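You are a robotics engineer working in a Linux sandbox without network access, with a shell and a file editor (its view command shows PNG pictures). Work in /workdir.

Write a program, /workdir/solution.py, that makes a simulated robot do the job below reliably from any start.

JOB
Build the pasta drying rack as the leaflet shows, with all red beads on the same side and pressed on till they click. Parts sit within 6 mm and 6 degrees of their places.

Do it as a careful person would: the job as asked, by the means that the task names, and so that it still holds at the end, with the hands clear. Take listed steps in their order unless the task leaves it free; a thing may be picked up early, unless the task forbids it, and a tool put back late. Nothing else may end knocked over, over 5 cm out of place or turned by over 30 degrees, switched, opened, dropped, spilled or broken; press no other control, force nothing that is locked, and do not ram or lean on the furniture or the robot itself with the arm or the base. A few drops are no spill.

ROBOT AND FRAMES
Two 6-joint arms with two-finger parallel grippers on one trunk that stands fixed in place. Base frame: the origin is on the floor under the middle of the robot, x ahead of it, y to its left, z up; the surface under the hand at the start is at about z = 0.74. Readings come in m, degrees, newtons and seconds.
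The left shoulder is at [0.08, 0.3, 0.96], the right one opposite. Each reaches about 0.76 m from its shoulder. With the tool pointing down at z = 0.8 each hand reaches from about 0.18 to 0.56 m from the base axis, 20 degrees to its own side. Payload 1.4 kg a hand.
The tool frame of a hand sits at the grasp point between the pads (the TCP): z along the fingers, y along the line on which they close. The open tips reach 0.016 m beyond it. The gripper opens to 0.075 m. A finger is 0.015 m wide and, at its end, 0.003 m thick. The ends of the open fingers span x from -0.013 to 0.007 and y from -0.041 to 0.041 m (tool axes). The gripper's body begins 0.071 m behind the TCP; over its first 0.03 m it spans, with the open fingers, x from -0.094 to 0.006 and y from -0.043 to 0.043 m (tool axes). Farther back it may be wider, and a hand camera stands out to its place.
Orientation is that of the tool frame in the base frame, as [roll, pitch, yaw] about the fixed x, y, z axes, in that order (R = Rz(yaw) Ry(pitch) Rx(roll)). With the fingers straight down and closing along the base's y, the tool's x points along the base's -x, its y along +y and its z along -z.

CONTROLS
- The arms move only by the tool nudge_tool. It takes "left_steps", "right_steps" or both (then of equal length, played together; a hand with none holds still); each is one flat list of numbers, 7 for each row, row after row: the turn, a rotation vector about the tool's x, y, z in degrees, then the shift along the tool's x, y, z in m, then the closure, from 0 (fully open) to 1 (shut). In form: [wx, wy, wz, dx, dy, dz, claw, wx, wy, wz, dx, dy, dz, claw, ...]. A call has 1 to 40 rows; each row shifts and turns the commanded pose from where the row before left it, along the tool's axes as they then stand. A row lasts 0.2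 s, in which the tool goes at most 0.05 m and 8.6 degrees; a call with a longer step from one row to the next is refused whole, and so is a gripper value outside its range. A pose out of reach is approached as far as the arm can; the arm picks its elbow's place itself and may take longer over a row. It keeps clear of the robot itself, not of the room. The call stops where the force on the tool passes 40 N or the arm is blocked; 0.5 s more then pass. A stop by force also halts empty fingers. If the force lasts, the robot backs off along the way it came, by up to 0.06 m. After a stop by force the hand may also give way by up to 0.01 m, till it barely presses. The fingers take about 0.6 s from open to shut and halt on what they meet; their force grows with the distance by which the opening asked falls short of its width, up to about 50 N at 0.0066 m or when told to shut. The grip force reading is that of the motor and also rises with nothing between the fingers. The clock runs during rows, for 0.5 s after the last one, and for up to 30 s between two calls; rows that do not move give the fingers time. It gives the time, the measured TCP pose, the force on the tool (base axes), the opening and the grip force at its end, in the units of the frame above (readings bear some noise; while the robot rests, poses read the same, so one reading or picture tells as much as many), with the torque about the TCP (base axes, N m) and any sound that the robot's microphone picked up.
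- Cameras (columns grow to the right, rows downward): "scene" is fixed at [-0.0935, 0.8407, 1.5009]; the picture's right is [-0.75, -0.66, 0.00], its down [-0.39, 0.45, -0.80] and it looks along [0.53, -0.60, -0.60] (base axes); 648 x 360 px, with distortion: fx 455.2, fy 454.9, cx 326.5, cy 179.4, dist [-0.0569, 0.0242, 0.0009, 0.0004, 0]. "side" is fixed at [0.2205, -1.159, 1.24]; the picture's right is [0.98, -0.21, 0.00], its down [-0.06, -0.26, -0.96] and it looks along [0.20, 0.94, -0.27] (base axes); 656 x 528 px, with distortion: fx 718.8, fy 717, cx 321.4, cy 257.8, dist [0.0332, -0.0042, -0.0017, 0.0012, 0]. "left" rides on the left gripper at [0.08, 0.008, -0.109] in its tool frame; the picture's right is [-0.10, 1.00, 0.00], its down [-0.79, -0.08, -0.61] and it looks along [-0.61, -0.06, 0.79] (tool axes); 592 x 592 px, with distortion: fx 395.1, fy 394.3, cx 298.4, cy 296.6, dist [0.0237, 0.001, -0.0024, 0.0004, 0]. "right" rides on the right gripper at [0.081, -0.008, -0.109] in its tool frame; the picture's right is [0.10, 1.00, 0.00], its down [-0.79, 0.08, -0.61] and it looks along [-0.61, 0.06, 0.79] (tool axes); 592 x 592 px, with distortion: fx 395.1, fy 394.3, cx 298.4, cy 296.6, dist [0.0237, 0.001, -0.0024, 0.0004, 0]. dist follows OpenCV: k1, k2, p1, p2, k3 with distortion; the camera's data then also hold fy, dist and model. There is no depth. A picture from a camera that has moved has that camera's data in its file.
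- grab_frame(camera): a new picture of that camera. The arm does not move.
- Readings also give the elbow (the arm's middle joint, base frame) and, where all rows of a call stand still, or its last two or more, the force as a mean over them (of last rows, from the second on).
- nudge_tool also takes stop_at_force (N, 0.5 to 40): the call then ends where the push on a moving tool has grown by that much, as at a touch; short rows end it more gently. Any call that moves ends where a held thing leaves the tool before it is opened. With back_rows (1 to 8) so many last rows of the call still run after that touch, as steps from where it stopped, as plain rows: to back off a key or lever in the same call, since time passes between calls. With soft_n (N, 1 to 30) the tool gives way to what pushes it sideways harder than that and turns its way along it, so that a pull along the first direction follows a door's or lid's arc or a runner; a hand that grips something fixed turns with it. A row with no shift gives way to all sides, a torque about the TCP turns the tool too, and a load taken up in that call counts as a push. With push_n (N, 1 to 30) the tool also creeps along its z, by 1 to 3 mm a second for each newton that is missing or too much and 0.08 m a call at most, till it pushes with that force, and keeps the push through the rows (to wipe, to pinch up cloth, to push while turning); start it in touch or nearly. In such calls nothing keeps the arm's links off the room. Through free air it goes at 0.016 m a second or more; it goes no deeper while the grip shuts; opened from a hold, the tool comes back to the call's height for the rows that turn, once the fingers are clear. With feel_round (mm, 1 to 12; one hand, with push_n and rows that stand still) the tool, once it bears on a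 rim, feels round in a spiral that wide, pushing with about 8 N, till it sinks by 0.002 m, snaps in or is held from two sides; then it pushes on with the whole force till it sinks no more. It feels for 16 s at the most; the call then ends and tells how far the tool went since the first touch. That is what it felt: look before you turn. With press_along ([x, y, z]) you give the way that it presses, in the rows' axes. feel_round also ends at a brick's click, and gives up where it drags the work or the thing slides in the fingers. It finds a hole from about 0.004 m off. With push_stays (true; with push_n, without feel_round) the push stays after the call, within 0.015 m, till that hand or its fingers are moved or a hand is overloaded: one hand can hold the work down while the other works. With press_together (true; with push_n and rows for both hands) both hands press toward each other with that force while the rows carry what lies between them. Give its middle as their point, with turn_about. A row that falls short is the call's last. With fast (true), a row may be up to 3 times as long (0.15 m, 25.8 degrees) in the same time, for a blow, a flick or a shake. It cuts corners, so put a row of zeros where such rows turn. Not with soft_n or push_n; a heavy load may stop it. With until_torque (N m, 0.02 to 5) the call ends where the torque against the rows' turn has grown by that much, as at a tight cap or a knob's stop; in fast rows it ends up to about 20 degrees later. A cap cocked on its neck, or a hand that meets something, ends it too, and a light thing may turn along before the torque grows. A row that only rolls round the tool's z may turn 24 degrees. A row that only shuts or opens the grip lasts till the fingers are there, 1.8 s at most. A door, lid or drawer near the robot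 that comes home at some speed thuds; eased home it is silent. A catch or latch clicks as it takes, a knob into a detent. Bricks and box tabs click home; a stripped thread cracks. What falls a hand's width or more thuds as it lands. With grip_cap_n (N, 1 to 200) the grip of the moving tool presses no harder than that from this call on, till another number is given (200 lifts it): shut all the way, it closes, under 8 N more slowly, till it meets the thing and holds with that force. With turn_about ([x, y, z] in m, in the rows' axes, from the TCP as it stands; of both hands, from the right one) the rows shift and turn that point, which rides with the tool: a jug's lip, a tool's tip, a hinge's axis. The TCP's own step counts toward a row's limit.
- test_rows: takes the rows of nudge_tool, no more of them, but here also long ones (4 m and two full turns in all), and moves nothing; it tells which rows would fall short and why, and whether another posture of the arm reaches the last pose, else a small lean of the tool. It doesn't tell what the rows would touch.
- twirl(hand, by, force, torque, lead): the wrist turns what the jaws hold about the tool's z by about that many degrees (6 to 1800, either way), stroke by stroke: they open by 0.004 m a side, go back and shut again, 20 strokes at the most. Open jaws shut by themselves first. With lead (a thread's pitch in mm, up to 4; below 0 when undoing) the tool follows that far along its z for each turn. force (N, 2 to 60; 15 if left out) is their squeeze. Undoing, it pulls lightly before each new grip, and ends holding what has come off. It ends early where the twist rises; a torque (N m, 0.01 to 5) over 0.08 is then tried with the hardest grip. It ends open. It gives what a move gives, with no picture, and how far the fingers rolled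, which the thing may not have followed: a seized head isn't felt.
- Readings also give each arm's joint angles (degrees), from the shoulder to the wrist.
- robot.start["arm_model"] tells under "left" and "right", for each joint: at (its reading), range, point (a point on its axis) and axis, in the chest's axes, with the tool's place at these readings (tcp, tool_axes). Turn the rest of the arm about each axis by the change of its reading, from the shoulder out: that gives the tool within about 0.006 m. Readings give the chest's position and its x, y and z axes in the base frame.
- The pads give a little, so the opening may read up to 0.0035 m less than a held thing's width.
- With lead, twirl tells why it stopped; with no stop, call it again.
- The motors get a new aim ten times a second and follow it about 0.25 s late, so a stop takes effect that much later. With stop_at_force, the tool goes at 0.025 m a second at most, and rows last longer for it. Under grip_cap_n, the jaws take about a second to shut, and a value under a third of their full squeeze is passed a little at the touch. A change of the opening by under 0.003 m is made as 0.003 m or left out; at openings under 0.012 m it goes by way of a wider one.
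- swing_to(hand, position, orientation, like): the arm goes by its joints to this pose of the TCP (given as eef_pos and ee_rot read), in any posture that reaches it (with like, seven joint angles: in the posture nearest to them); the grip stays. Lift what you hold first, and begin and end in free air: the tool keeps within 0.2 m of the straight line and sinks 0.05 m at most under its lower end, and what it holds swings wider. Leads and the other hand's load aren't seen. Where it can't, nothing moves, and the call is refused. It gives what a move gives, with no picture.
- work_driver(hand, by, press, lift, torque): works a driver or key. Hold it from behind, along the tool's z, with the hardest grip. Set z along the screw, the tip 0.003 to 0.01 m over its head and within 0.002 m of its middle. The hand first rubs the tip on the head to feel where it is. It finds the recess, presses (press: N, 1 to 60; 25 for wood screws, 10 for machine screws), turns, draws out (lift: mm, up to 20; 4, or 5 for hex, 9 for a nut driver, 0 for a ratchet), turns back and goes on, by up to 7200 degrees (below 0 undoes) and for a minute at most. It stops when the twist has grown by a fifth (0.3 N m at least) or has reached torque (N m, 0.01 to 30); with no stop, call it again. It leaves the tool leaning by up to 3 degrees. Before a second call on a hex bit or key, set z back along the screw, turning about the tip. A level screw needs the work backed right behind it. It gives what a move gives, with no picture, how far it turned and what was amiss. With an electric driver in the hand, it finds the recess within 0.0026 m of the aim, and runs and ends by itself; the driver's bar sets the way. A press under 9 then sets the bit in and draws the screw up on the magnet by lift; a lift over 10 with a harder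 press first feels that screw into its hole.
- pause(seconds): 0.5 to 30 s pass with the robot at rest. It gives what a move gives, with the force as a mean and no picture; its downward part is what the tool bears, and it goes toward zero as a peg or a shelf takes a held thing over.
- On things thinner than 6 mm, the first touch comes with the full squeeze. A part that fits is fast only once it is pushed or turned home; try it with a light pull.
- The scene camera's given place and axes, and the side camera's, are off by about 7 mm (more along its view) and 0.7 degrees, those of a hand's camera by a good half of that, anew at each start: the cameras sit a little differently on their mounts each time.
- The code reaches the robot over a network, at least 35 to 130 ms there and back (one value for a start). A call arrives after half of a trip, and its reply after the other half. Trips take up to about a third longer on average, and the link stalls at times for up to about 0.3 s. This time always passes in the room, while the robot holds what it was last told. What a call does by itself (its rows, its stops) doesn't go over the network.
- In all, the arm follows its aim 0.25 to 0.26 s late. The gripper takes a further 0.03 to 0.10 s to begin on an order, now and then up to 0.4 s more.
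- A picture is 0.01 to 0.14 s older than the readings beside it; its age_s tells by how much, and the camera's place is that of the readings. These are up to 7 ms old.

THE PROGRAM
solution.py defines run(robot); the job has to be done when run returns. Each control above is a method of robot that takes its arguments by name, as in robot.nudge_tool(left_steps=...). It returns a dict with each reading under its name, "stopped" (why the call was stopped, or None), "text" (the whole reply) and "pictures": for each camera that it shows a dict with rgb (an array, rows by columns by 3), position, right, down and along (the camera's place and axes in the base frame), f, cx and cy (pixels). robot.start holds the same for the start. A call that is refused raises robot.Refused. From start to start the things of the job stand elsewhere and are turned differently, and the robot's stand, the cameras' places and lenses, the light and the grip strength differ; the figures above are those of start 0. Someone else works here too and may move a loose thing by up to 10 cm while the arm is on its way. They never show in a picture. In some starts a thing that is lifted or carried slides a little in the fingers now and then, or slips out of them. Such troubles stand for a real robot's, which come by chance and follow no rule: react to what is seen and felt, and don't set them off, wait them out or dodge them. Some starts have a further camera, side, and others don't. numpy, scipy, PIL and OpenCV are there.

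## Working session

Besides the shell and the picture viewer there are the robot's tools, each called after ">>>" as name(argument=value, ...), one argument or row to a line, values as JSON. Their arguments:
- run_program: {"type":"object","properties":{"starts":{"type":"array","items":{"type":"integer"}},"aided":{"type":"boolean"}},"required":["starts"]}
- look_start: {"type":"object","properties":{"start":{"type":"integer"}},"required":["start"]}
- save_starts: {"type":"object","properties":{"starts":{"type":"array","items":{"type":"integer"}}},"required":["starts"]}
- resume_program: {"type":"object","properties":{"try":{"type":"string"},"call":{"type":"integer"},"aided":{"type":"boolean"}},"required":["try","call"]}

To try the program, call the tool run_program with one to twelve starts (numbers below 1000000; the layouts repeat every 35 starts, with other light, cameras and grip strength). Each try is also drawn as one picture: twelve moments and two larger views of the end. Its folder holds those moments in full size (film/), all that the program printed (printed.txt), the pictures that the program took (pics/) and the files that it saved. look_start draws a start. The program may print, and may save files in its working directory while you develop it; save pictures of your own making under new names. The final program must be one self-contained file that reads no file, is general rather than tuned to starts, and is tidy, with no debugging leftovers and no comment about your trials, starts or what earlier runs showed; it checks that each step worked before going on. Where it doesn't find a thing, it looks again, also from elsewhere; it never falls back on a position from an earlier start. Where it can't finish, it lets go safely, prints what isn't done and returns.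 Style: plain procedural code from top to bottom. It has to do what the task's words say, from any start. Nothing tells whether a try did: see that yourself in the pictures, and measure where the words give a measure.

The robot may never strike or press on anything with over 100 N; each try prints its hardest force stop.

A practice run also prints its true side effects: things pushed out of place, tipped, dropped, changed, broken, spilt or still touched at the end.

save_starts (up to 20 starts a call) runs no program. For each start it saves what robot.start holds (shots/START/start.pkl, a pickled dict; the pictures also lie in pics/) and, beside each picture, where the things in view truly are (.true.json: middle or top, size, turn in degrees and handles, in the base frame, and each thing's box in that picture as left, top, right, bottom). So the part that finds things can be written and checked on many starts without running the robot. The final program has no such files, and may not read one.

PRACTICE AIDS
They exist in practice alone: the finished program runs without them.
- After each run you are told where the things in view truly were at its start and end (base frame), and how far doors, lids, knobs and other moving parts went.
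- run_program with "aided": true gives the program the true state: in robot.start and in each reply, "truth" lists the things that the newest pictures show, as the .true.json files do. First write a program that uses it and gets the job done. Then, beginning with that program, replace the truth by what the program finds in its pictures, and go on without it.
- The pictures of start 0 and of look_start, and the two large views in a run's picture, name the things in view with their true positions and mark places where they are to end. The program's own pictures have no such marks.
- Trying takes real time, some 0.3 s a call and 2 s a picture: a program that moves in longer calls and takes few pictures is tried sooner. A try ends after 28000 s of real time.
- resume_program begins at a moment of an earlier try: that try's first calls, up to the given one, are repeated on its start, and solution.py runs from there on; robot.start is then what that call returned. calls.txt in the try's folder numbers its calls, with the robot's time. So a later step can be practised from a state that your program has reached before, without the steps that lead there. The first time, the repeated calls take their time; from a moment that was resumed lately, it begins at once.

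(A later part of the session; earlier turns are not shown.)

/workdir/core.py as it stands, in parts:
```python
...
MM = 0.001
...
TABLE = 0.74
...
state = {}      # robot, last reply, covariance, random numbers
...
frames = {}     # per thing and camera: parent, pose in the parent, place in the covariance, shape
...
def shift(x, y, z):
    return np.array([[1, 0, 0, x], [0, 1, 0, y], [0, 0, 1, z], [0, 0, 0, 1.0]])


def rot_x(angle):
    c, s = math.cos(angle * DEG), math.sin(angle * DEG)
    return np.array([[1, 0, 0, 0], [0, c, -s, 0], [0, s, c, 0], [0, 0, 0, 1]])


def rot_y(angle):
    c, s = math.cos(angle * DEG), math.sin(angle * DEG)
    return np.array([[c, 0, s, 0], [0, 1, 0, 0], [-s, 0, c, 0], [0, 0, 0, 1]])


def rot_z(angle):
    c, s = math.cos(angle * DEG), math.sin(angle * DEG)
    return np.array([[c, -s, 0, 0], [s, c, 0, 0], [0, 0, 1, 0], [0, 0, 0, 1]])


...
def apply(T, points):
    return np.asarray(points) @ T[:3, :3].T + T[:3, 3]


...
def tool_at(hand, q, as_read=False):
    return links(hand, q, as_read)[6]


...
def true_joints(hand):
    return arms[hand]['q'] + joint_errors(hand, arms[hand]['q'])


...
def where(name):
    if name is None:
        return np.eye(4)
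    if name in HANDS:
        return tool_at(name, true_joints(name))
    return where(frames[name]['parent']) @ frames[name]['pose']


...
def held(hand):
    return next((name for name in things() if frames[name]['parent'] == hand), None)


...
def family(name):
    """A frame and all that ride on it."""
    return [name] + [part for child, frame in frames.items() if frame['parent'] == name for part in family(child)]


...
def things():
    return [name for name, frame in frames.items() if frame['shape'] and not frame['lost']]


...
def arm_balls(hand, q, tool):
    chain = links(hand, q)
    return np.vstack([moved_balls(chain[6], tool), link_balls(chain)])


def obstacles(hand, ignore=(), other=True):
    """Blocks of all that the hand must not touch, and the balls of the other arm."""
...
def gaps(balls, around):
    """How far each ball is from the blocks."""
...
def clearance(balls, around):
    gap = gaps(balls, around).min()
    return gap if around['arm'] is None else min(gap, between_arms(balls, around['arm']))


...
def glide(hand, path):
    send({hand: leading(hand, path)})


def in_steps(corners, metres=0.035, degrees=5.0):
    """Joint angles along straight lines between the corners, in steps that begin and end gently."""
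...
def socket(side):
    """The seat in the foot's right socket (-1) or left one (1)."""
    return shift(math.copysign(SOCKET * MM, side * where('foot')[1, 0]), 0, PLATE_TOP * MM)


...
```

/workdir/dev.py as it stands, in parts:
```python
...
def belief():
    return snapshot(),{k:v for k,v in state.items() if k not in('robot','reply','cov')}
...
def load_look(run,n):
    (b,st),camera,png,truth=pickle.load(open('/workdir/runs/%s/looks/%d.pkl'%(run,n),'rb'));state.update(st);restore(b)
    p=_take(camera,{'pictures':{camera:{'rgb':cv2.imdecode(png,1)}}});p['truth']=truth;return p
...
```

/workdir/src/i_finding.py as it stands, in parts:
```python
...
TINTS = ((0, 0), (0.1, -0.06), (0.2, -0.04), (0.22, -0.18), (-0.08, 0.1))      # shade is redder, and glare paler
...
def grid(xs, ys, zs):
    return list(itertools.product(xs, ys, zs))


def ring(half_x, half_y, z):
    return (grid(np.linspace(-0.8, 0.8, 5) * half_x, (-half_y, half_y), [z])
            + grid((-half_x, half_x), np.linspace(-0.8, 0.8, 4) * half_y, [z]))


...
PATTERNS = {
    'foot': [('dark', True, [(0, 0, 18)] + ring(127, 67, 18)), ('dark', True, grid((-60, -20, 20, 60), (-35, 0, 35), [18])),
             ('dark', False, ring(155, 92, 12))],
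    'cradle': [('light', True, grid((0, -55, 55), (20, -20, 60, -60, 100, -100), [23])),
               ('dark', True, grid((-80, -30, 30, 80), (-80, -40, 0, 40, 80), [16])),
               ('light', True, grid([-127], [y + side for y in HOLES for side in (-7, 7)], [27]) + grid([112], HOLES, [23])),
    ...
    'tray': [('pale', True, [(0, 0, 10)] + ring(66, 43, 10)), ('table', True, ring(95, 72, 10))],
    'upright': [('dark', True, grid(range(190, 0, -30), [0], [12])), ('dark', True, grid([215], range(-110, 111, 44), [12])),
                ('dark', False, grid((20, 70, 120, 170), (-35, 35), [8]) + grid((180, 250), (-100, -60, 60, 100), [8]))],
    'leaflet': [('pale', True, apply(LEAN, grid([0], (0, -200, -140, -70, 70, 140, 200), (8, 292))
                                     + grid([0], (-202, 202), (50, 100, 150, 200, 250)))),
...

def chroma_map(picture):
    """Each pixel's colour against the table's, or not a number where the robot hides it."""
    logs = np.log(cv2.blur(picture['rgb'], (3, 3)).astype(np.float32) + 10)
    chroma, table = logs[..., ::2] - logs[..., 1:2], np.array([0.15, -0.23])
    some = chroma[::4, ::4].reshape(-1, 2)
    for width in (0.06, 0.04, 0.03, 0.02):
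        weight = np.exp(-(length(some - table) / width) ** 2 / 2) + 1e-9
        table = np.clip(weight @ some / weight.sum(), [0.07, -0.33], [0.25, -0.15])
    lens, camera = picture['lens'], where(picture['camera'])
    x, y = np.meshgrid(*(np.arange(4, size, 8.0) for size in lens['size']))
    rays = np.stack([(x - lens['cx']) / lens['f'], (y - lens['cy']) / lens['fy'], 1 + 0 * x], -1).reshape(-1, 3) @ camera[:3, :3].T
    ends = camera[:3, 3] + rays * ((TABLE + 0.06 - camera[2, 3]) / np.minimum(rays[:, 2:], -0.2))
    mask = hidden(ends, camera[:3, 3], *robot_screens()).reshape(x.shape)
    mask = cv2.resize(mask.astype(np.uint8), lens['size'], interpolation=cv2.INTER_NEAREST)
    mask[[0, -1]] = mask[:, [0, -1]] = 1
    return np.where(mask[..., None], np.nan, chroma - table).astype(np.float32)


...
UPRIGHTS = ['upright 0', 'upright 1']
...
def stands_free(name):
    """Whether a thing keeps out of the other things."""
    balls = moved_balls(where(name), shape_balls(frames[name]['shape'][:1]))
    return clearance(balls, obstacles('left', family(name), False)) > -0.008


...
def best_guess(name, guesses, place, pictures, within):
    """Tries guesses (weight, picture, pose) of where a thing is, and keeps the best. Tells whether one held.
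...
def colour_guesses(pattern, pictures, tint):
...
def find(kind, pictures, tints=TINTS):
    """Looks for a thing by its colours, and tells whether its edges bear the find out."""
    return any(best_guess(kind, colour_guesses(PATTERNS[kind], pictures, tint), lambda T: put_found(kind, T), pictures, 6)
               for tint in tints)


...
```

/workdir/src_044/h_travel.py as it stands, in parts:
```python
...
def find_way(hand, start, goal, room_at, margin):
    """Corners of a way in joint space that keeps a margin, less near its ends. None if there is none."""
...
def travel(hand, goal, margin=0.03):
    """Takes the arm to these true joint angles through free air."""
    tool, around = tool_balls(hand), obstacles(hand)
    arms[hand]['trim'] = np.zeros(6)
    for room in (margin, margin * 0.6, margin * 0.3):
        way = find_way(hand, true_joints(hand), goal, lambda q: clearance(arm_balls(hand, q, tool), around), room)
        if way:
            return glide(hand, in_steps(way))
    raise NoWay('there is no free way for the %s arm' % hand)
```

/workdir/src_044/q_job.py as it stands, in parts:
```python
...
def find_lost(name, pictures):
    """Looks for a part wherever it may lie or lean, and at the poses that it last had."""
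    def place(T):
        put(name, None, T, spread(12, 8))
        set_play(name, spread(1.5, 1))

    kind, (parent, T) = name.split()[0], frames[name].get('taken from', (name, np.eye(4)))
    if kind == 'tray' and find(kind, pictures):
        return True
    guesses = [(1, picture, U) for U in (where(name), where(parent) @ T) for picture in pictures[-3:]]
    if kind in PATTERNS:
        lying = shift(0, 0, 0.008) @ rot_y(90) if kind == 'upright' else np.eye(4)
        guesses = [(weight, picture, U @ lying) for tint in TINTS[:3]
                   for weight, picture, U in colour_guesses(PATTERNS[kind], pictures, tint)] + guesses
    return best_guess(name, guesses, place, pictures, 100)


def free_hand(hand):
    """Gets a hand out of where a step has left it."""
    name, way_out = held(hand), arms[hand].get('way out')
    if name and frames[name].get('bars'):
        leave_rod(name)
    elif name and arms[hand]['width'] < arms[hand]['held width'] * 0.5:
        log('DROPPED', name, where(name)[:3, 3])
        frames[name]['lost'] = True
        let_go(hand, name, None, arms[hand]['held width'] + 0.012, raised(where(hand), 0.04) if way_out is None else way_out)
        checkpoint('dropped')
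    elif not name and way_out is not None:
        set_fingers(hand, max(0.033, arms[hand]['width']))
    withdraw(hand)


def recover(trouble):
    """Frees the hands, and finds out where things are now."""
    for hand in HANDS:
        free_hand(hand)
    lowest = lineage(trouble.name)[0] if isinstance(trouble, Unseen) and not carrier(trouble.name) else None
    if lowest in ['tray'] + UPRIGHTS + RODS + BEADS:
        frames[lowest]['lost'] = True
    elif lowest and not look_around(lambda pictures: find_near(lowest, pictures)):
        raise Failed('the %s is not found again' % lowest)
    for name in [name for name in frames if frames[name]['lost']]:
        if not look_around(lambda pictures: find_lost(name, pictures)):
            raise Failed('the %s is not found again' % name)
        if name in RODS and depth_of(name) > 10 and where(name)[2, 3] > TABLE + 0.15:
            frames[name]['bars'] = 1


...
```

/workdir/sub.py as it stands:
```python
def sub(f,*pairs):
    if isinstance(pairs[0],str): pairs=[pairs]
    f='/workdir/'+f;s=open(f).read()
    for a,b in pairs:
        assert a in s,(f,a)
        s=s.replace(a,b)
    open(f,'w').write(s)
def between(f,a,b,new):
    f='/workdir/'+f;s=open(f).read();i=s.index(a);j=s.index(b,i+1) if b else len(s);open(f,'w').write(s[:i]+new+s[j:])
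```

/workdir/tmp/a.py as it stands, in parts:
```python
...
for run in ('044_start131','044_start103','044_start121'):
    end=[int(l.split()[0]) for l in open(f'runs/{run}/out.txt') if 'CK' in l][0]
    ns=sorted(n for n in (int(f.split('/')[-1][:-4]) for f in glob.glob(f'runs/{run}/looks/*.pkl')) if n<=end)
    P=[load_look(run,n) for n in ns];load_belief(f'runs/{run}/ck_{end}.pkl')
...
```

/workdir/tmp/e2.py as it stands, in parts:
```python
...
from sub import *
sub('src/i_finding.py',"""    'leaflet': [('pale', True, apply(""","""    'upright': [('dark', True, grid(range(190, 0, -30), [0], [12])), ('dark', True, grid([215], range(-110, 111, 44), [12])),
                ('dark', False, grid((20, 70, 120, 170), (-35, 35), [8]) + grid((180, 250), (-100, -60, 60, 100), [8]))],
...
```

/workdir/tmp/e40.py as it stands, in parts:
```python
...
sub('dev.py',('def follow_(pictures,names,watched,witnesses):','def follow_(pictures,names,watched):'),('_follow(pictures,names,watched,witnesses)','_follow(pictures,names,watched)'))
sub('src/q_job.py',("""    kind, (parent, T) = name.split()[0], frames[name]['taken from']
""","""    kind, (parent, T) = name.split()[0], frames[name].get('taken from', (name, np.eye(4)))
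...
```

```bash
cd /workdir; python - <<'E'
from sub import *
sub('src/i_finding.py',"""    return clearance(balls, obstacles('left', family(name), False)) > -0.008""","""    return np.percentile(gaps(balls, obstacles('left', family(name), False)), 15 if name in UPRIGHTS else 0) > -0.008""")
sub('src/i_finding.py',"""    \"\"\"Whether a thing keeps out of the other things.\"\"\"""","""    \"\"\"Whether a thing keeps out of the other things, but for the end of an upright in a socket.\"\"\"""")
between('src/i_finding.py',"    'upright': [('dark'","    'leaflet': [","""    'upright': [('dark', True, grid([0], [0], range(190, 0, -30))), ('dark', True, grid([0], range(-110, 111, 44), [215])),
                ('dark', False, grid([0], (-35, 35), (20, 70, 120, 170)) + grid([0], (-100, -60, 60, 100), (180, 250)))],
    'rod': [('light', True, grid(range(0, 250, 20), [0], [0])), ('light', False, grid(range(30, 250, 30), (-14, 14), [0])),
            ('light', True, grid([0], (-8, 8), [0])), ('light', False, grid((-22, 265), (-4, 4), [0]))],
    'bead': [('red', True, grid((0, -5, 5), (0, -5, 5), [0])), ('red', False, ring(22, 22, 0))],
""")
sub('src/i_finding.py',"""def chroma_map(picture):""","""RESTING = {'upright': [shift(0, 0, 0.008) @ rot_y(tilt) for tilt in (90, 72, 50, 30, 15)],     # how a dropped part may lie
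           'rod': [shift(0, 0, height) @ rot_y(slope) for height, slope in ((0.011, 1), (0.034, 0), (0.034, 6), (0.011, -8))],
           'bead': [shift(0, 0, height) for height in (0.011, 0.03)],
           'tray': [np.eye(4), shift(0, 0, 0.016) @ rot_y(12), shift(0, 0, 0.016) @ rot_x(17)]}


def chroma_map(picture):""")
between('src/q_job.py',"    kind, (parent, T) = name.split()[0]","def free_hand","""    kind, (parent, T) = name.split()[0], frames[name].get('taken from', (name, np.eye(4)))
    last = [(1, picture, U) for U in (where(name), where(parent) @ T) for picture in pictures[-3:]]
    if kind == 'tray' and find(kind, pictures) or best_guess(name, last, place, pictures, 100):
        return True
    for tint, lying in itertools.product(TINTS[:2], RESTING[kind]):
        pattern = [(colour, wanted, apply(lying, np.array(points) * MM) / MM) for colour, wanted, points in PATTERNS[kind]]
        guesses = [(weight, picture, U @ rot_z(turn) @ lying) for weight, picture, U in colour_guesses(pattern, pictures[-8:], tint)
                   for turn in range(0, 360, 45 if kind == 'bead' else 360)]
        if best_guess(name, guesses, place, pictures, 100):
            return True
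    return False


""")
sub('src/h_travel.py',"""        way = find_way(hand, true_joints(hand), goal, lambda q: clearance(arm_balls(hand, q, tool), around), room)
        if way:
            return glide(hand, in_steps(way))""","""        ways = (find_way(hand, true_joints(hand), goal, lambda q: clearance(arm_balls(hand, q, tool), around), room)
                for _ in range(6 if held(hand) else 1))
        paths = [in_steps(way) for way in itertools.takewhile(bool, ways)]
        if paths:
            return glide(hand, min(paths, key=lambda path: sum(tool_at(hand, q)[2, 3] - TABLE for q in path)))""")
sub('src/h_travel.py',"""through free air.\"\"\"""","""through free air. With a load, it looks for a short and low way.\"\"\"""")
E
./build.sh; cat > t17.py <<'E'
"""offline find_lost: t17.py RUN NAME"""
from dev import *
import glob
for a in sys.argv[1:]:
    run,name=a.split(':');name=name.replace('_',' ');run='048_start'+run
    L=open(f'runs/{run}/out.txt').read().split('\n');n0=[int(l.split()[0]) for l in L if 'CK dropped' in l][0];n1=[int(l.split()[0]) for l in L if 'not found again' in l][0]
    ns=sorted(n for n in (int(f.split('/')[-1][:-4]) for f in glob.glob(f'runs/{run}/looks/*.pkl')) if n0<n<=n1)
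    P=[load_look(run,n) for n in ns];load_look(run,ns[0]);t=time.time();G=[];core.log=lambda *a:G.append(a)
    k=len([p for p in P[:4] if p is P[0] or 1]);first=4 if 'side' in state['lenses'] else 3
    pics=P[:first];rest=P[first:];ok=find_lost(name,pics);r=0
    while not ok and rest:
        pics=pics+rest[:2];ok=find_lost(name,pics+rest[2:3]);rest=rest[3:];r+=1
    T=where(name);c=apply(T,{'u':[0,0,.115],'r':[.12,0,0]}.get(name[0],[0,0,0]))
    print(a,'found' if ok else 'NOT found','round',r,G[-1][2],c.round(3),'x',T[:3,0],'z',T[:3,2],'%.0fs'%(time.time()-t),flush=True)
    pickle.dump(belief(),open('tmp/lost%s.pkl'%a.split(':')[0],'wb'))
E
(timeout 570 python t17.py 101:upright_1 102:upright_1 117:bead_0 2>&1 | tail -8) & (timeout 570 python t17.py 112:rod_5 113:rod_5 108:tray 2>&1 | tail -8); wait
```

```text
101:upright_1 found round 1 0.81 [0.64 0.21 0.87] x [ 0.23 -0.97 -0.  ] z [ 0. -0.  1.] 6s
102:upright_1 found round 0 0.72 [0.53 0.33 0.87] x [ 0.17 -0.95 -0.25] z [ 0.09 -0.24  0.97] 5s
117:bead_0 NOT found round 6 0.55 [0.61 0.1  0.97] x [-0.12 -0.99 -0.  ] z [-0.49  0.06  0.87] 49s
112:rod_5 found round 0 0.82 [ 0.54 -0.12  0.76] x [ 0.99  0.07 -0.14] z [0.13 0.03 0.99] 3s
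113:rod_5 found round 1 0.83 [ 0.59 -0.41  0.77] x [ 0.97  0.22 -0.01] z [0.01 0.   1.  ] 5s
108:tray NOT found round 6 0.55 [ 0.39 -0.03  1.02] x [-0.56 -0.83  0.04] z [-0.43  0.32  0.84] 84s
```

```bash
cd /workdir; ls; wc -l src/*; cat src/q_job.py
```

```text
__pycache__
build.sh
bundle.py
cal1.py
cal2.py
cal3.py
cal4.py
cal5.py
cal6.py
cal7.py
coll.py
core.py
dev.py
devtools.py
dry.py
e1.py
e2.py
final.py
inject_drop.py
kin.py
kin0.py
mkdev.sh
mont.py
o.sh
pics
plot.py
refit.py
runs
shares.py
shots
solution.py
src
src_033
src_034
src_039
src_040
src_044
start0
strip.py
sub.py
survey.py
t.py
t10.py
t11.py
t12.py
t13.py
t14.py
t15.py
t16.py
t17.py
t2.py
t3.py
t4.py
t7.py
t8.py
t9.py
tmp
top.py
tr.py
v.py
v2.py
vis0.py
z.py
zoom.py
   118 src/a_geometry.py
    96 src/b_arms.py
   195 src/c_belief.py
    76 src/d_shapes.py
    80 src/e_room.py
   231 src/f_vision.py
   144 src/g_motion.py
    58 src/h_travel.py
   211 src/i_finding.py
   169 src/j_looking.py
   185 src/k_handling.py
    84 src/l_foot.py
    93 src/m_uprights.py
   132 src/n_tray.py
   275 src/o_rods.py
   133 src/p_beads.py
   132 src/q_job.py
  2412 total
# ---------------------------------------------------------------- the job

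def look_around(found):
    """Takes pictures from where the arms are, then from the lookouts, till found(pictures) holds."""
    pictures = [take_picture(camera) for camera in sorted(state['lenses'], key=lambda camera: camera != 'side')]
    if found(pictures):
        return True
    postures = {hand: lookouts(hand) for hand in HANDS}
    for count in range(0, 6, 2):
        for hand in HANDS:
            if not held(hand):
                for q in postures[hand][count:count + 2]:
                    travel(hand, q, 0.07)
                    pictures.append(take_picture(hand))
                park(hand)
                if found(pictures + [take_picture('scene')]):
                    return True
    return False


def find_lost(name, pictures):
    """Looks for a part wherever it may lie or lean, and at the poses that it last had."""
    def place(T):
        put(name, None, T, spread(12, 8))
        set_play(name, spread(1.5, 1))

    kind, (parent, T) = name.split()[0], frames[name].get('taken from', (name, np.eye(4)))
    last = [(1, picture, U) for U in (where(name), where(parent) @ T) for picture in pictures[-3:]]
    if kind == 'tray' and find(kind, pictures) or best_guess(name, last, place, pictures, 100):
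        return True
    for tint, lying in itertools.product(TINTS[:2], RESTING[kind]):
        pattern = [(colour, wanted, apply(lying, np.array(points) * MM) / MM) for colour, wanted, points in PATTERNS[kind]]
        guesses = [(weight, picture, U @ rot_z(turn) @ lying) for weight, picture, U in colour_guesses(pattern, pictures[-8:], tint)
                   for turn in range(0, 360, 45 if kind == 'bead' else 360)]
        if best_guess(name, guesses, place, pictures, 100):
            return True
    return False


def free_hand(hand):
    """Gets a hand out of where a step has left it."""
    name, way_out = held(hand), arms[hand].get('way out')
    if name and frames[name].get('bars'):
        leave_rod(name)
    elif name and arms[hand]['width'] < arms[hand]['held width'] * 0.5:
        log('DROPPED', name, where(name)[:3, 3])
        frames[name]['lost'] = True
        let_go(hand, name, None, arms[hand]['held width'] + 0.012, raised(where(hand), 0.04) if way_out is None else way_out)
        checkpoint('dropped')
    elif not name and way_out is not None:
        set_fingers(hand, max(0.033, arms[hand]['width']))
    withdraw(hand)


def recover(trouble):
    """Frees the hands, and finds out where things are now."""
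    for hand in HANDS:
        free_hand(hand)
    lowest = lineage(trouble.name)[0] if isinstance(trouble, Unseen) and not carrier(trouble.name) else None
    if lowest in ['tray'] + UPRIGHTS + RODS + BEADS:
        frames[lowest]['lost'] = True
    elif lowest and not look_around(lambda pictures: find_near(lowest, pictures)):
        raise Failed('the %s is not found again' % lowest)
    for name in [name for name in frames if frames[name]['lost']]:
        if not look_around(lambda pictures: find_lost(name, pictures)):
            raise Failed('the %s is not found again' % name)
        if name in RODS and depth_of(name) > 10 and where(name)[2, 3] > TABLE + 0.15:
            frames[name]['bars'] = 1


def attempt(step, *arguments):
    """Does a step, with a few more tries if it fails."""
    troubles = []
    while len(troubles) < 5:
        try:
            if troubles:
                recover(troubles[-1])
            return step(*arguments)
        except Failed as trouble:
            log('TROUBLE', trouble)
            checkpoint('trouble')
            troubles.append(trouble)
    raise troubles[-1]


def set_down(hand):
    """Puts what a hand holds back where it was taken from, or else down on what is below it."""
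    name = held(hand)
    parent, T = frames[name]['taken from']
    try:
        go(hand, holding(name, raised(where(parent) @ T, 0.05)))
        goal = holding(name, where(parent) @ T)
    except NoWay:
        tool, around = tool_balls(hand), obstacles(hand, other=False)
        goal = next(U for U in (raised(where(hand), -depth) for depth in np.arange(0, 1, 0.002))
                    if joints_for(hand, raised(U, -0.002))[1] < 1 or clearance(moved_balls(U, tool), around) < 0.002)
    slide(hand, goal, 0.005)
    let_go(hand, name, None, arms[hand]['width'] + 0.012, where(hand) @ BACK)
    withdraw(hand)


def give_up():
    """Leaves the hands empty and clear of the things, as far as that can be done."""
    for hand in HANDS:
        try:
            free_hand(hand)
            if held(hand):
                set_down(hand)
            park(hand)
        except Failed as trouble:
            print('The %s hand is not clear: %s.' % (hand, trouble))


def steps():
    return ([('finding the parts', survey), ('setting up the foot', set_up_foot)]
            + [('right upright', fit_upright, -1), ('left upright', fit_upright, 1), ('tray', place_tray, 3.5, 3.5, 4, 4.5)]
            + [('rod %d' % (index + 1), fit_rod, index) for index in range(6)]
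            + [('bead %d' % (index + 1), fit_bead, index) for index in range(6)]
            + [('last look at the tray', place_tray, 6)] + [('clearing the %s hand' % hand, park, hand) for hand in HANDS])


def run(robot):
    begin(robot)
    to_do = steps()
    try:
        while to_do:
            attempt(*to_do[0][1:])
            to_do.pop(0)
        print('The rack is built.')
    except Failed as trouble:
        give_up()
        print('Stopped, as %s. Not done: %s.' % (trouble, ', '.join(step[0] for step in to_do)))
```

```bash
cd /workdir; cat src/i_finding.py; cat t17.py; cat mkdev.sh build.sh
```

```text
# ---------------------------------------------------------------- finding things by their colours
# A pattern is a list of groups of points (mm) that should have a colour, or should not. Its first
# point is the one that is put on pixels of that colour.

COLOURS = {'table': (0, 0, 0.05, 0.07), 'dark': (0.35, -0.22, 0.15, 0.15), 'light': (0.03, -0.19, 0.12, 0.1),
           'red': (0.8, 0.07, 0.27, 0.16), 'pale': (-0.08, 0.19, 0.1, 0.11)}   # against the table's, and deviations
TINTS = ((0, 0), (0.1, -0.06), (0.2, -0.04), (0.22, -0.18), (-0.08, 0.1))      # shade is redder, and glare paler
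LEAN = rot_y(29.5)


def grid(xs, ys, zs):
    return list(itertools.product(xs, ys, zs))


def ring(half_x, half_y, z):
    return (grid(np.linspace(-0.8, 0.8, 5) * half_x, (-half_y, half_y), [z])
            + grid((-half_x, half_x), np.linspace(-0.8, 0.8, 4) * half_y, [z]))


BEAD_PLACES = (27, -27, 81, -81, 135, -135)
PATTERNS = {
    'foot': [('dark', True, [(0, 0, 18)] + ring(127, 67, 18)), ('dark', True, grid((-60, -20, 20, 60), (-35, 0, 35), [18])),
             ('dark', False, ring(155, 92, 12))],
    'cradle': [('light', True, grid((0, -55, 55), (20, -20, 60, -60, 100, -100), [23])),
               ('dark', True, grid((-80, -30, 30, 80), (-80, -40, 0, 40, 80), [16])),
               ('light', True, grid([-127], [y + side for y in HOLES for side in (-7, 7)], [27]) + grid([112], HOLES, [23])),
               ('dark', False, ring(115, 140, 10))],
    'holder': [('dark', True, grid((32, -32), [0], range(50, 200, 20))),
               ('dark', True, grid((32, -32), (-110, -80, -40, 40, 80, 110), [215])),
               ('light', True, ring(52, 50, 12) + grid((32, -32), (-20, 20), [24])), ('dark', False, ring(80, 80, 0))],
    'strip': [('red', True, grid(BEAD_PLACES, [0], [17])), ('red', False, grid(range(-162, 163, 54), (-10, 10), [10]))],
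    'tray': [('pale', True, [(0, 0, 10)] + ring(66, 43, 10)), ('table', True, ring(95, 72, 10))],
    'upright': [('dark', True, grid([0], [0], range(190, 0, -30))), ('dark', True, grid([0], range(-110, 111, 44), [215])),
                ('dark', False, grid([0], (-35, 35), (20, 70, 120, 170)) + grid([0], (-100, -60, 60, 100), (180, 250)))],
    'rod': [('light', True, grid(range(0, 250, 20), [0], [0])), ('light', False, grid(range(30, 250, 30), (-14, 14), [0])),
            ('light', True, grid([0], (-8, 8), [0])), ('light', False, grid((-22, 265), (-4, 4), [0]))],
    'bead': [('red', True, grid((0, -5, 5), (0, -5, 5), [0])), ('red', False, ring(22, 22, 0))],
    'leaflet': [('pale', True, apply(LEAN, grid([0], (0, -200, -140, -70, 70, 140, 200), (8, 292))
                                     + grid([0], (-202, 202), (50, 100, 150, 200, 250)))),
                ('pale', False, apply(LEAN, grid([0], (-180, -90, 0, 90, 180), (-15, 315))
                                      + grid([0], (-225, 225), (150, 200, 250))))]}


RESTING = {'upright': [shift(0, 0, 0.008) @ rot_y(tilt) for tilt in (90, 72, 50, 30, 15)],     # how a dropped part may lie
           'rod': [shift(0, 0, height) @ rot_y(slope) for height, slope in ((0.011, 1), (0.034, 0), (0.034, 6), (0.011, -8))],
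           'bead': [shift(0, 0, height) for height in (0.011, 0.03)],
           'tray': [np.eye(4), shift(0, 0, 0.016) @ rot_y(12), shift(0, 0, 0.016) @ rot_x(17)]}


def chroma_map(picture):
    """Each pixel's colour against the table's, or not a number where the robot hides it."""
    logs = np.log(cv2.blur(picture['rgb'], (3, 3)).astype(np.float32) + 10)
    chroma, table = logs[..., ::2] - logs[..., 1:2], np.array([0.15, -0.23])
    some = chroma[::4, ::4].reshape(-1, 2)
    for width in (0.06, 0.04, 0.03, 0.02):
        weight = np.exp(-(length(some - table) / width) ** 2 / 2) + 1e-9
        table = np.clip(weight @ some / weight.sum(), [0.07, -0.33], [0.25, -0.15])
    lens, camera = picture['lens'], where(picture['camera'])
    x, y = np.meshgrid(*(np.arange(4, size, 8.0) for size in lens['size']))
    rays = np.stack([(x - lens['cx']) / lens['f'], (y - lens['cy']) / lens['fy'], 1 + 0 * x], -1).reshape(-1, 3) @ camera[:3, :3].T
    ends = camera[:3, 3] + rays * ((TABLE + 0.06 - camera[2, 3]) / np.minimum(rays[:, 2:], -0.2))
    mask = hidden(ends, camera[:3, 3], *robot_screens()).reshape(x.shape)
    mask = cv2.resize(mask.astype(np.uint8), lens['size'], interpolation=cv2.INTER_NEAREST)
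    mask[[0, -1]] = mask[:, [0, -1]] = 1
    return np.where(mask[..., None], np.nan, chroma - table).astype(np.float32)


def best_match(picture, pattern, tint):
    """The score and the pose on the table at which a pattern agrees best with a picture."""
    if 'chroma' not in picture:
        picture['chroma'] = chroma_map(picture)
    maps = {name: np.exp(-length((picture['chroma'] - tint - COLOURS[name][:2]) / COLOURS[name][2:]) ** 4 / 4)
            for name in {group[0] for group in pattern}}
    back, lens, random = inverse(where(picture['camera'])), picture['lens'], state['random']
    anchor = np.array(pattern[0][2][0]) * MM

    def values(tries, colour, points):
        cos, sin = np.cos(tries[:, 2:] * DEG), np.sin(tries[:, 2:] * DEG)
        x, y, z = (np.array(points) * MM - anchor).T
        places = np.stack([tries[:, :1] + cos * x - sin * y, tries[:, 1:2] + sin * x + cos * y, TABLE + anchor[2] + z + 0 * cos], -1)
        pixels = (project(lens, apply(back, places)) + 0.5).astype(int).clip(0, np.array(lens['size']) - 1)
        return maps[colour][pixels[..., 1], pixels[..., 0]]

    def scores(tries, stride):
        out = 1
        for colour, wanted, points in pattern:
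            value = values(tries, colour, points[::stride if len(points) > 8 else 1])
            out = out * np.where(np.isnan(value), 0.3 if wanted else 0.7, value if wanted else 1 - value).mean(1)
        return out

    tries = np.array(grid(np.arange(0.05, 1.0, 0.005), np.arange(-0.8, 0.85, 0.005), [0]))
    tries = tries[values(tries, pattern[0][0], pattern[0][2][:1])[:, 0] > 0.5]
    known = hidden(tries + [0, 0, TABLE + anchor[2]], inverse(back)[:3, 3], screens_of(things()))
    tries = random.permutation(tries[~known])[:1200]
    if not len(tries):
        return 0, np.eye(4)
    tries = (tries[:, None] + np.arange(0, 360, 12)[:, None] * [0, 0, 1]).reshape(-1, 3)
    tries[:, 2] += random.uniform(-6, 6, len(tries))
    score = scores(tries, 3)
    for keep, step in ((150, 8), (60, 5), (30, 3), (10, 1.5)):
        tries = np.repeat(tries[np.argsort(-score)[:keep]], 2400 // keep, 0)
        tries[1:] += random.normal(size=(len(tries) - 1, 3)) * step * [MM, MM, 0.6]
        score = scores(tries, 1)
    return score.max(), on_table(*tries[score.argmax()]) @ shift(-anchor[0], -anchor[1], 0)


RODS, BEADS = (['%s %d' % (kind, i) for i in range(6)] for kind in ('rod', 'bead'))
UPRIGHTS = ['upright 0', 'upright 1']


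def put_on_table(name, T, mm, degrees, shape=None):
    put(name, None, on_table(*T[:2, 3], heading(T)), spread([mm, mm, 0.5], [0.05, 0.05, degrees]), shape)
    set_play(name, spread([3, 3, 0], [0, 0, 1.5]))


def put_found(kind, T):
    """Sets a thing on the table with all that lies in it."""
    shape = {'foot': FOOT, 'cradle': CRADLE, 'holder': HOLDER, 'strip': STRIP, 'tray': TRAY, 'leaflet': None}[kind]
    if kind == 'strip' and T[1, 0] > 0:
        T = T @ rot_z(180)      # the beads' bores face right
    put_on_table(kind if shape else 'stand', T, 60, 10, shape)
    if kind == 'cradle':
        for name, y in zip(RODS, HOLES):
            put(name, kind, shift(-127 * MM, y * MM, 23 * MM), spread([2, 0.6, 1], [0, 0.15, 0.25]), ROD)
    if kind == 'holder':
        for name, x in zip(UPRIGHTS, (-32, 32)):
            put(name, kind, shift(x * MM, 0, 12 * MM), spread([1, 1, 0.5], [2, 2, 2]), UPRIGHT)
    if kind == 'strip':
        for name, x in zip(BEADS, sorted(BEAD_PLACES)):
            put(name, kind, shift(x * MM, 0, 17 * MM), spread([2, 0.7, 0.4], [0, 0.5, 2]), BEAD)
    if kind == 'leaflet':
        put(kind, 'stand', LEAN, spread(2, 1), LEAFLET)


def fitted():
    return [name for name in things() if name not in ('strip', 'tray')]


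def in_view(picture, names):
    """How many edge points of these things a picture should show."""
    set_posture(picture['posture'])
    back, (robot, balls) = inverse(where(picture['camera'])), robot_screens()
    rest = robot + screens_of(name for name in things() if name not in names)
    return sum(len(points) for points, _ in visible_edges(picture, {name: back @ where(name) for name in names}, rest, balls).values())


def stands_free(name):
    """Whether a thing keeps out of the other things, but for the end of an upright in a socket."""
    balls = moved_balls(where(name), shape_balls(frames[name]['shape'][:1]))
    return np.percentile(gaps(balls, obstacles('left', family(name), False)), 15 if name in UPRIGHTS else 0) > -0.008


def borne_out(name, first, pictures, within):
    """Fits a thing with all on it to one picture, then to those that show it best. Tells the share of edges found.
    One picture alone counts for little."""
    names, shares = [part for part in family(name) if part in things() and part != 'strip'], {}
    for i in range(5):
        picture = pictures[0] if i else first
        set_posture(picture['posture'])
        seen = observe(hues(picture) if name == 'tray' else picture, names, 0.5, 100 if i else within)
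        shares.update({(i, part): share for part, share in seen.items()})
        if overall(shares) < 0.45:
            break
        rest = [(in_view(other, names), other) for other in pictures if other is not picture]
        pictures = [other for count, other in sorted(rest, key=lambda entry: -entry[0]) if count > 40]
        if not pictures:
            break
    return overall(shares) * (1 if i else 0.6)


def best_guess(name, guesses, place, pictures, within):
    """Tries guesses (weight, picture, pose) of where a thing is, and keeps the best. Tells whether one held.
    While there are few pictures, a guess has to fit better."""
    before, now = snapshot(), posture()
    best = max(0.55, 0.76 - 0.025 * len(pictures)), before
    for weight, first, T in guesses:
        if best[0] < 0.72:
            restore(before)
            place(T)
            merit = weight * borne_out(name, first, pictures, within)
            if merit > best[0] and stands_free(name):
                best = merit, snapshot()
    restore(best[1])
    set_posture(now)
    log('guess', name, round(best[0], 2), where(name)[:3, 3].round(3) if name in frames else '')
    return best[1] is not before


def colour_guesses(pattern, pictures, tint):
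    before, matches = snapshot(), []
    for picture in pictures:
        set_posture(picture['posture'])
        matches.append(best_match(picture, pattern, tint) + (picture,))
    restore(before)
    matches.sort(key=lambda match: -match[0])
    return [(min(1, score / 0.5) ** 0.3, picture, T) for score, T, picture in matches[:4] if score > 0.15]


def find(kind, pictures, tints=TINTS):
    """Looks for a thing by its colours, and tells whether its edges bear the find out."""
    return any(best_guess(kind, colour_guesses(PATTERNS[kind], pictures, tint), lambda T: put_found(kind, T), pictures, 6)
               for tint in tints)


def find_near(name, pictures):
    """Looks for a thing with all that is on it around the place where it was."""
    offsets = sorted((offset for offset in grid(*[np.linspace(-0.09, 0.09, 5)] * 2, [0]) if length(offset) < 0.12), key=length)
    guesses = [(1, picture, shift(*offset) @ where(name)) for offset in offsets for picture in pictures[-3:]]
    return best_guess(name, guesses, lambda T: put_on_table(name, T, 25, 8), pictures, 100)


"""offline find_lost: t17.py RUN NAME"""
from dev import *
import glob
for a in sys.argv[1:]:
    run,name=a.split(':');name=name.replace('_',' ');run='048_start'+run
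    L=open(f'runs/{run}/out.txt').read().split('\n');n0=[int(l.split()[0]) for l in L if 'CK dropped' in l][0];n1=[int(l.split()[0]) for l in L if 'not found again' in l][0]
    ns=sorted(n for n in (int(f.split('/')[-1][:-4]) for f in glob.glob(f'runs/{run}/looks/*.pkl')) if n0<n<=n1)
    P=[load_look(run,n) for n in ns];load_look(run,ns[0]);t=time.time();G=[];core.log=lambda *a:G.append(a)
    k=len([p for p in P[:4] if p is P[0] or 1]);first=4 if 'side' in state['lenses'] else 3
    pics=P[:first];rest=P[first:];ok=find_lost(name,pics);r=0
    while not ok and rest:
        pics=pics+rest[:2];ok=find_lost(name,pics+rest[2:3]);rest=rest[3:];r+=1
    T=where(name);c=apply(T,{'u':[0,0,.115],'r':[.12,0,0]}.get(name[0],[0,0,0]))
    print(a,'found' if ok else 'NOT found','round',r,G[-1][2],c.round(3),'x',T[:3,0],'z',T[:3,2],'%.0fs'%(time.time()-t),flush=True)
    pickle.dump(belief(),open('tmp/lost%s.pkl'%a.split(':')[0],'wb'))
#!/bin/bash
# solution.py = core + logging harness in one file; $1 = body of run
cd /workdir; ./build.sh
{ echo "import os; os.environ['OMP_NUM_THREADS']='1'"; cat core.py; echo; echo "np.set_printoptions(precision=2,suppress=True,linewidth=200)"
  grep -v 'from devtools' dev.py | sed 's/core\.//g'; echo; [ -f inject.py ] && cat inject.py; echo "def run(robot): ${1:-harness(robot,whole)}"; } > solution.py
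python -c "import solution"
#!/bin/bash
cd /workdir; cat src/[a-z]_*.py | sed -e :a -e '/^\n*$/{$d;N;ba' -e '}' > core.py
```

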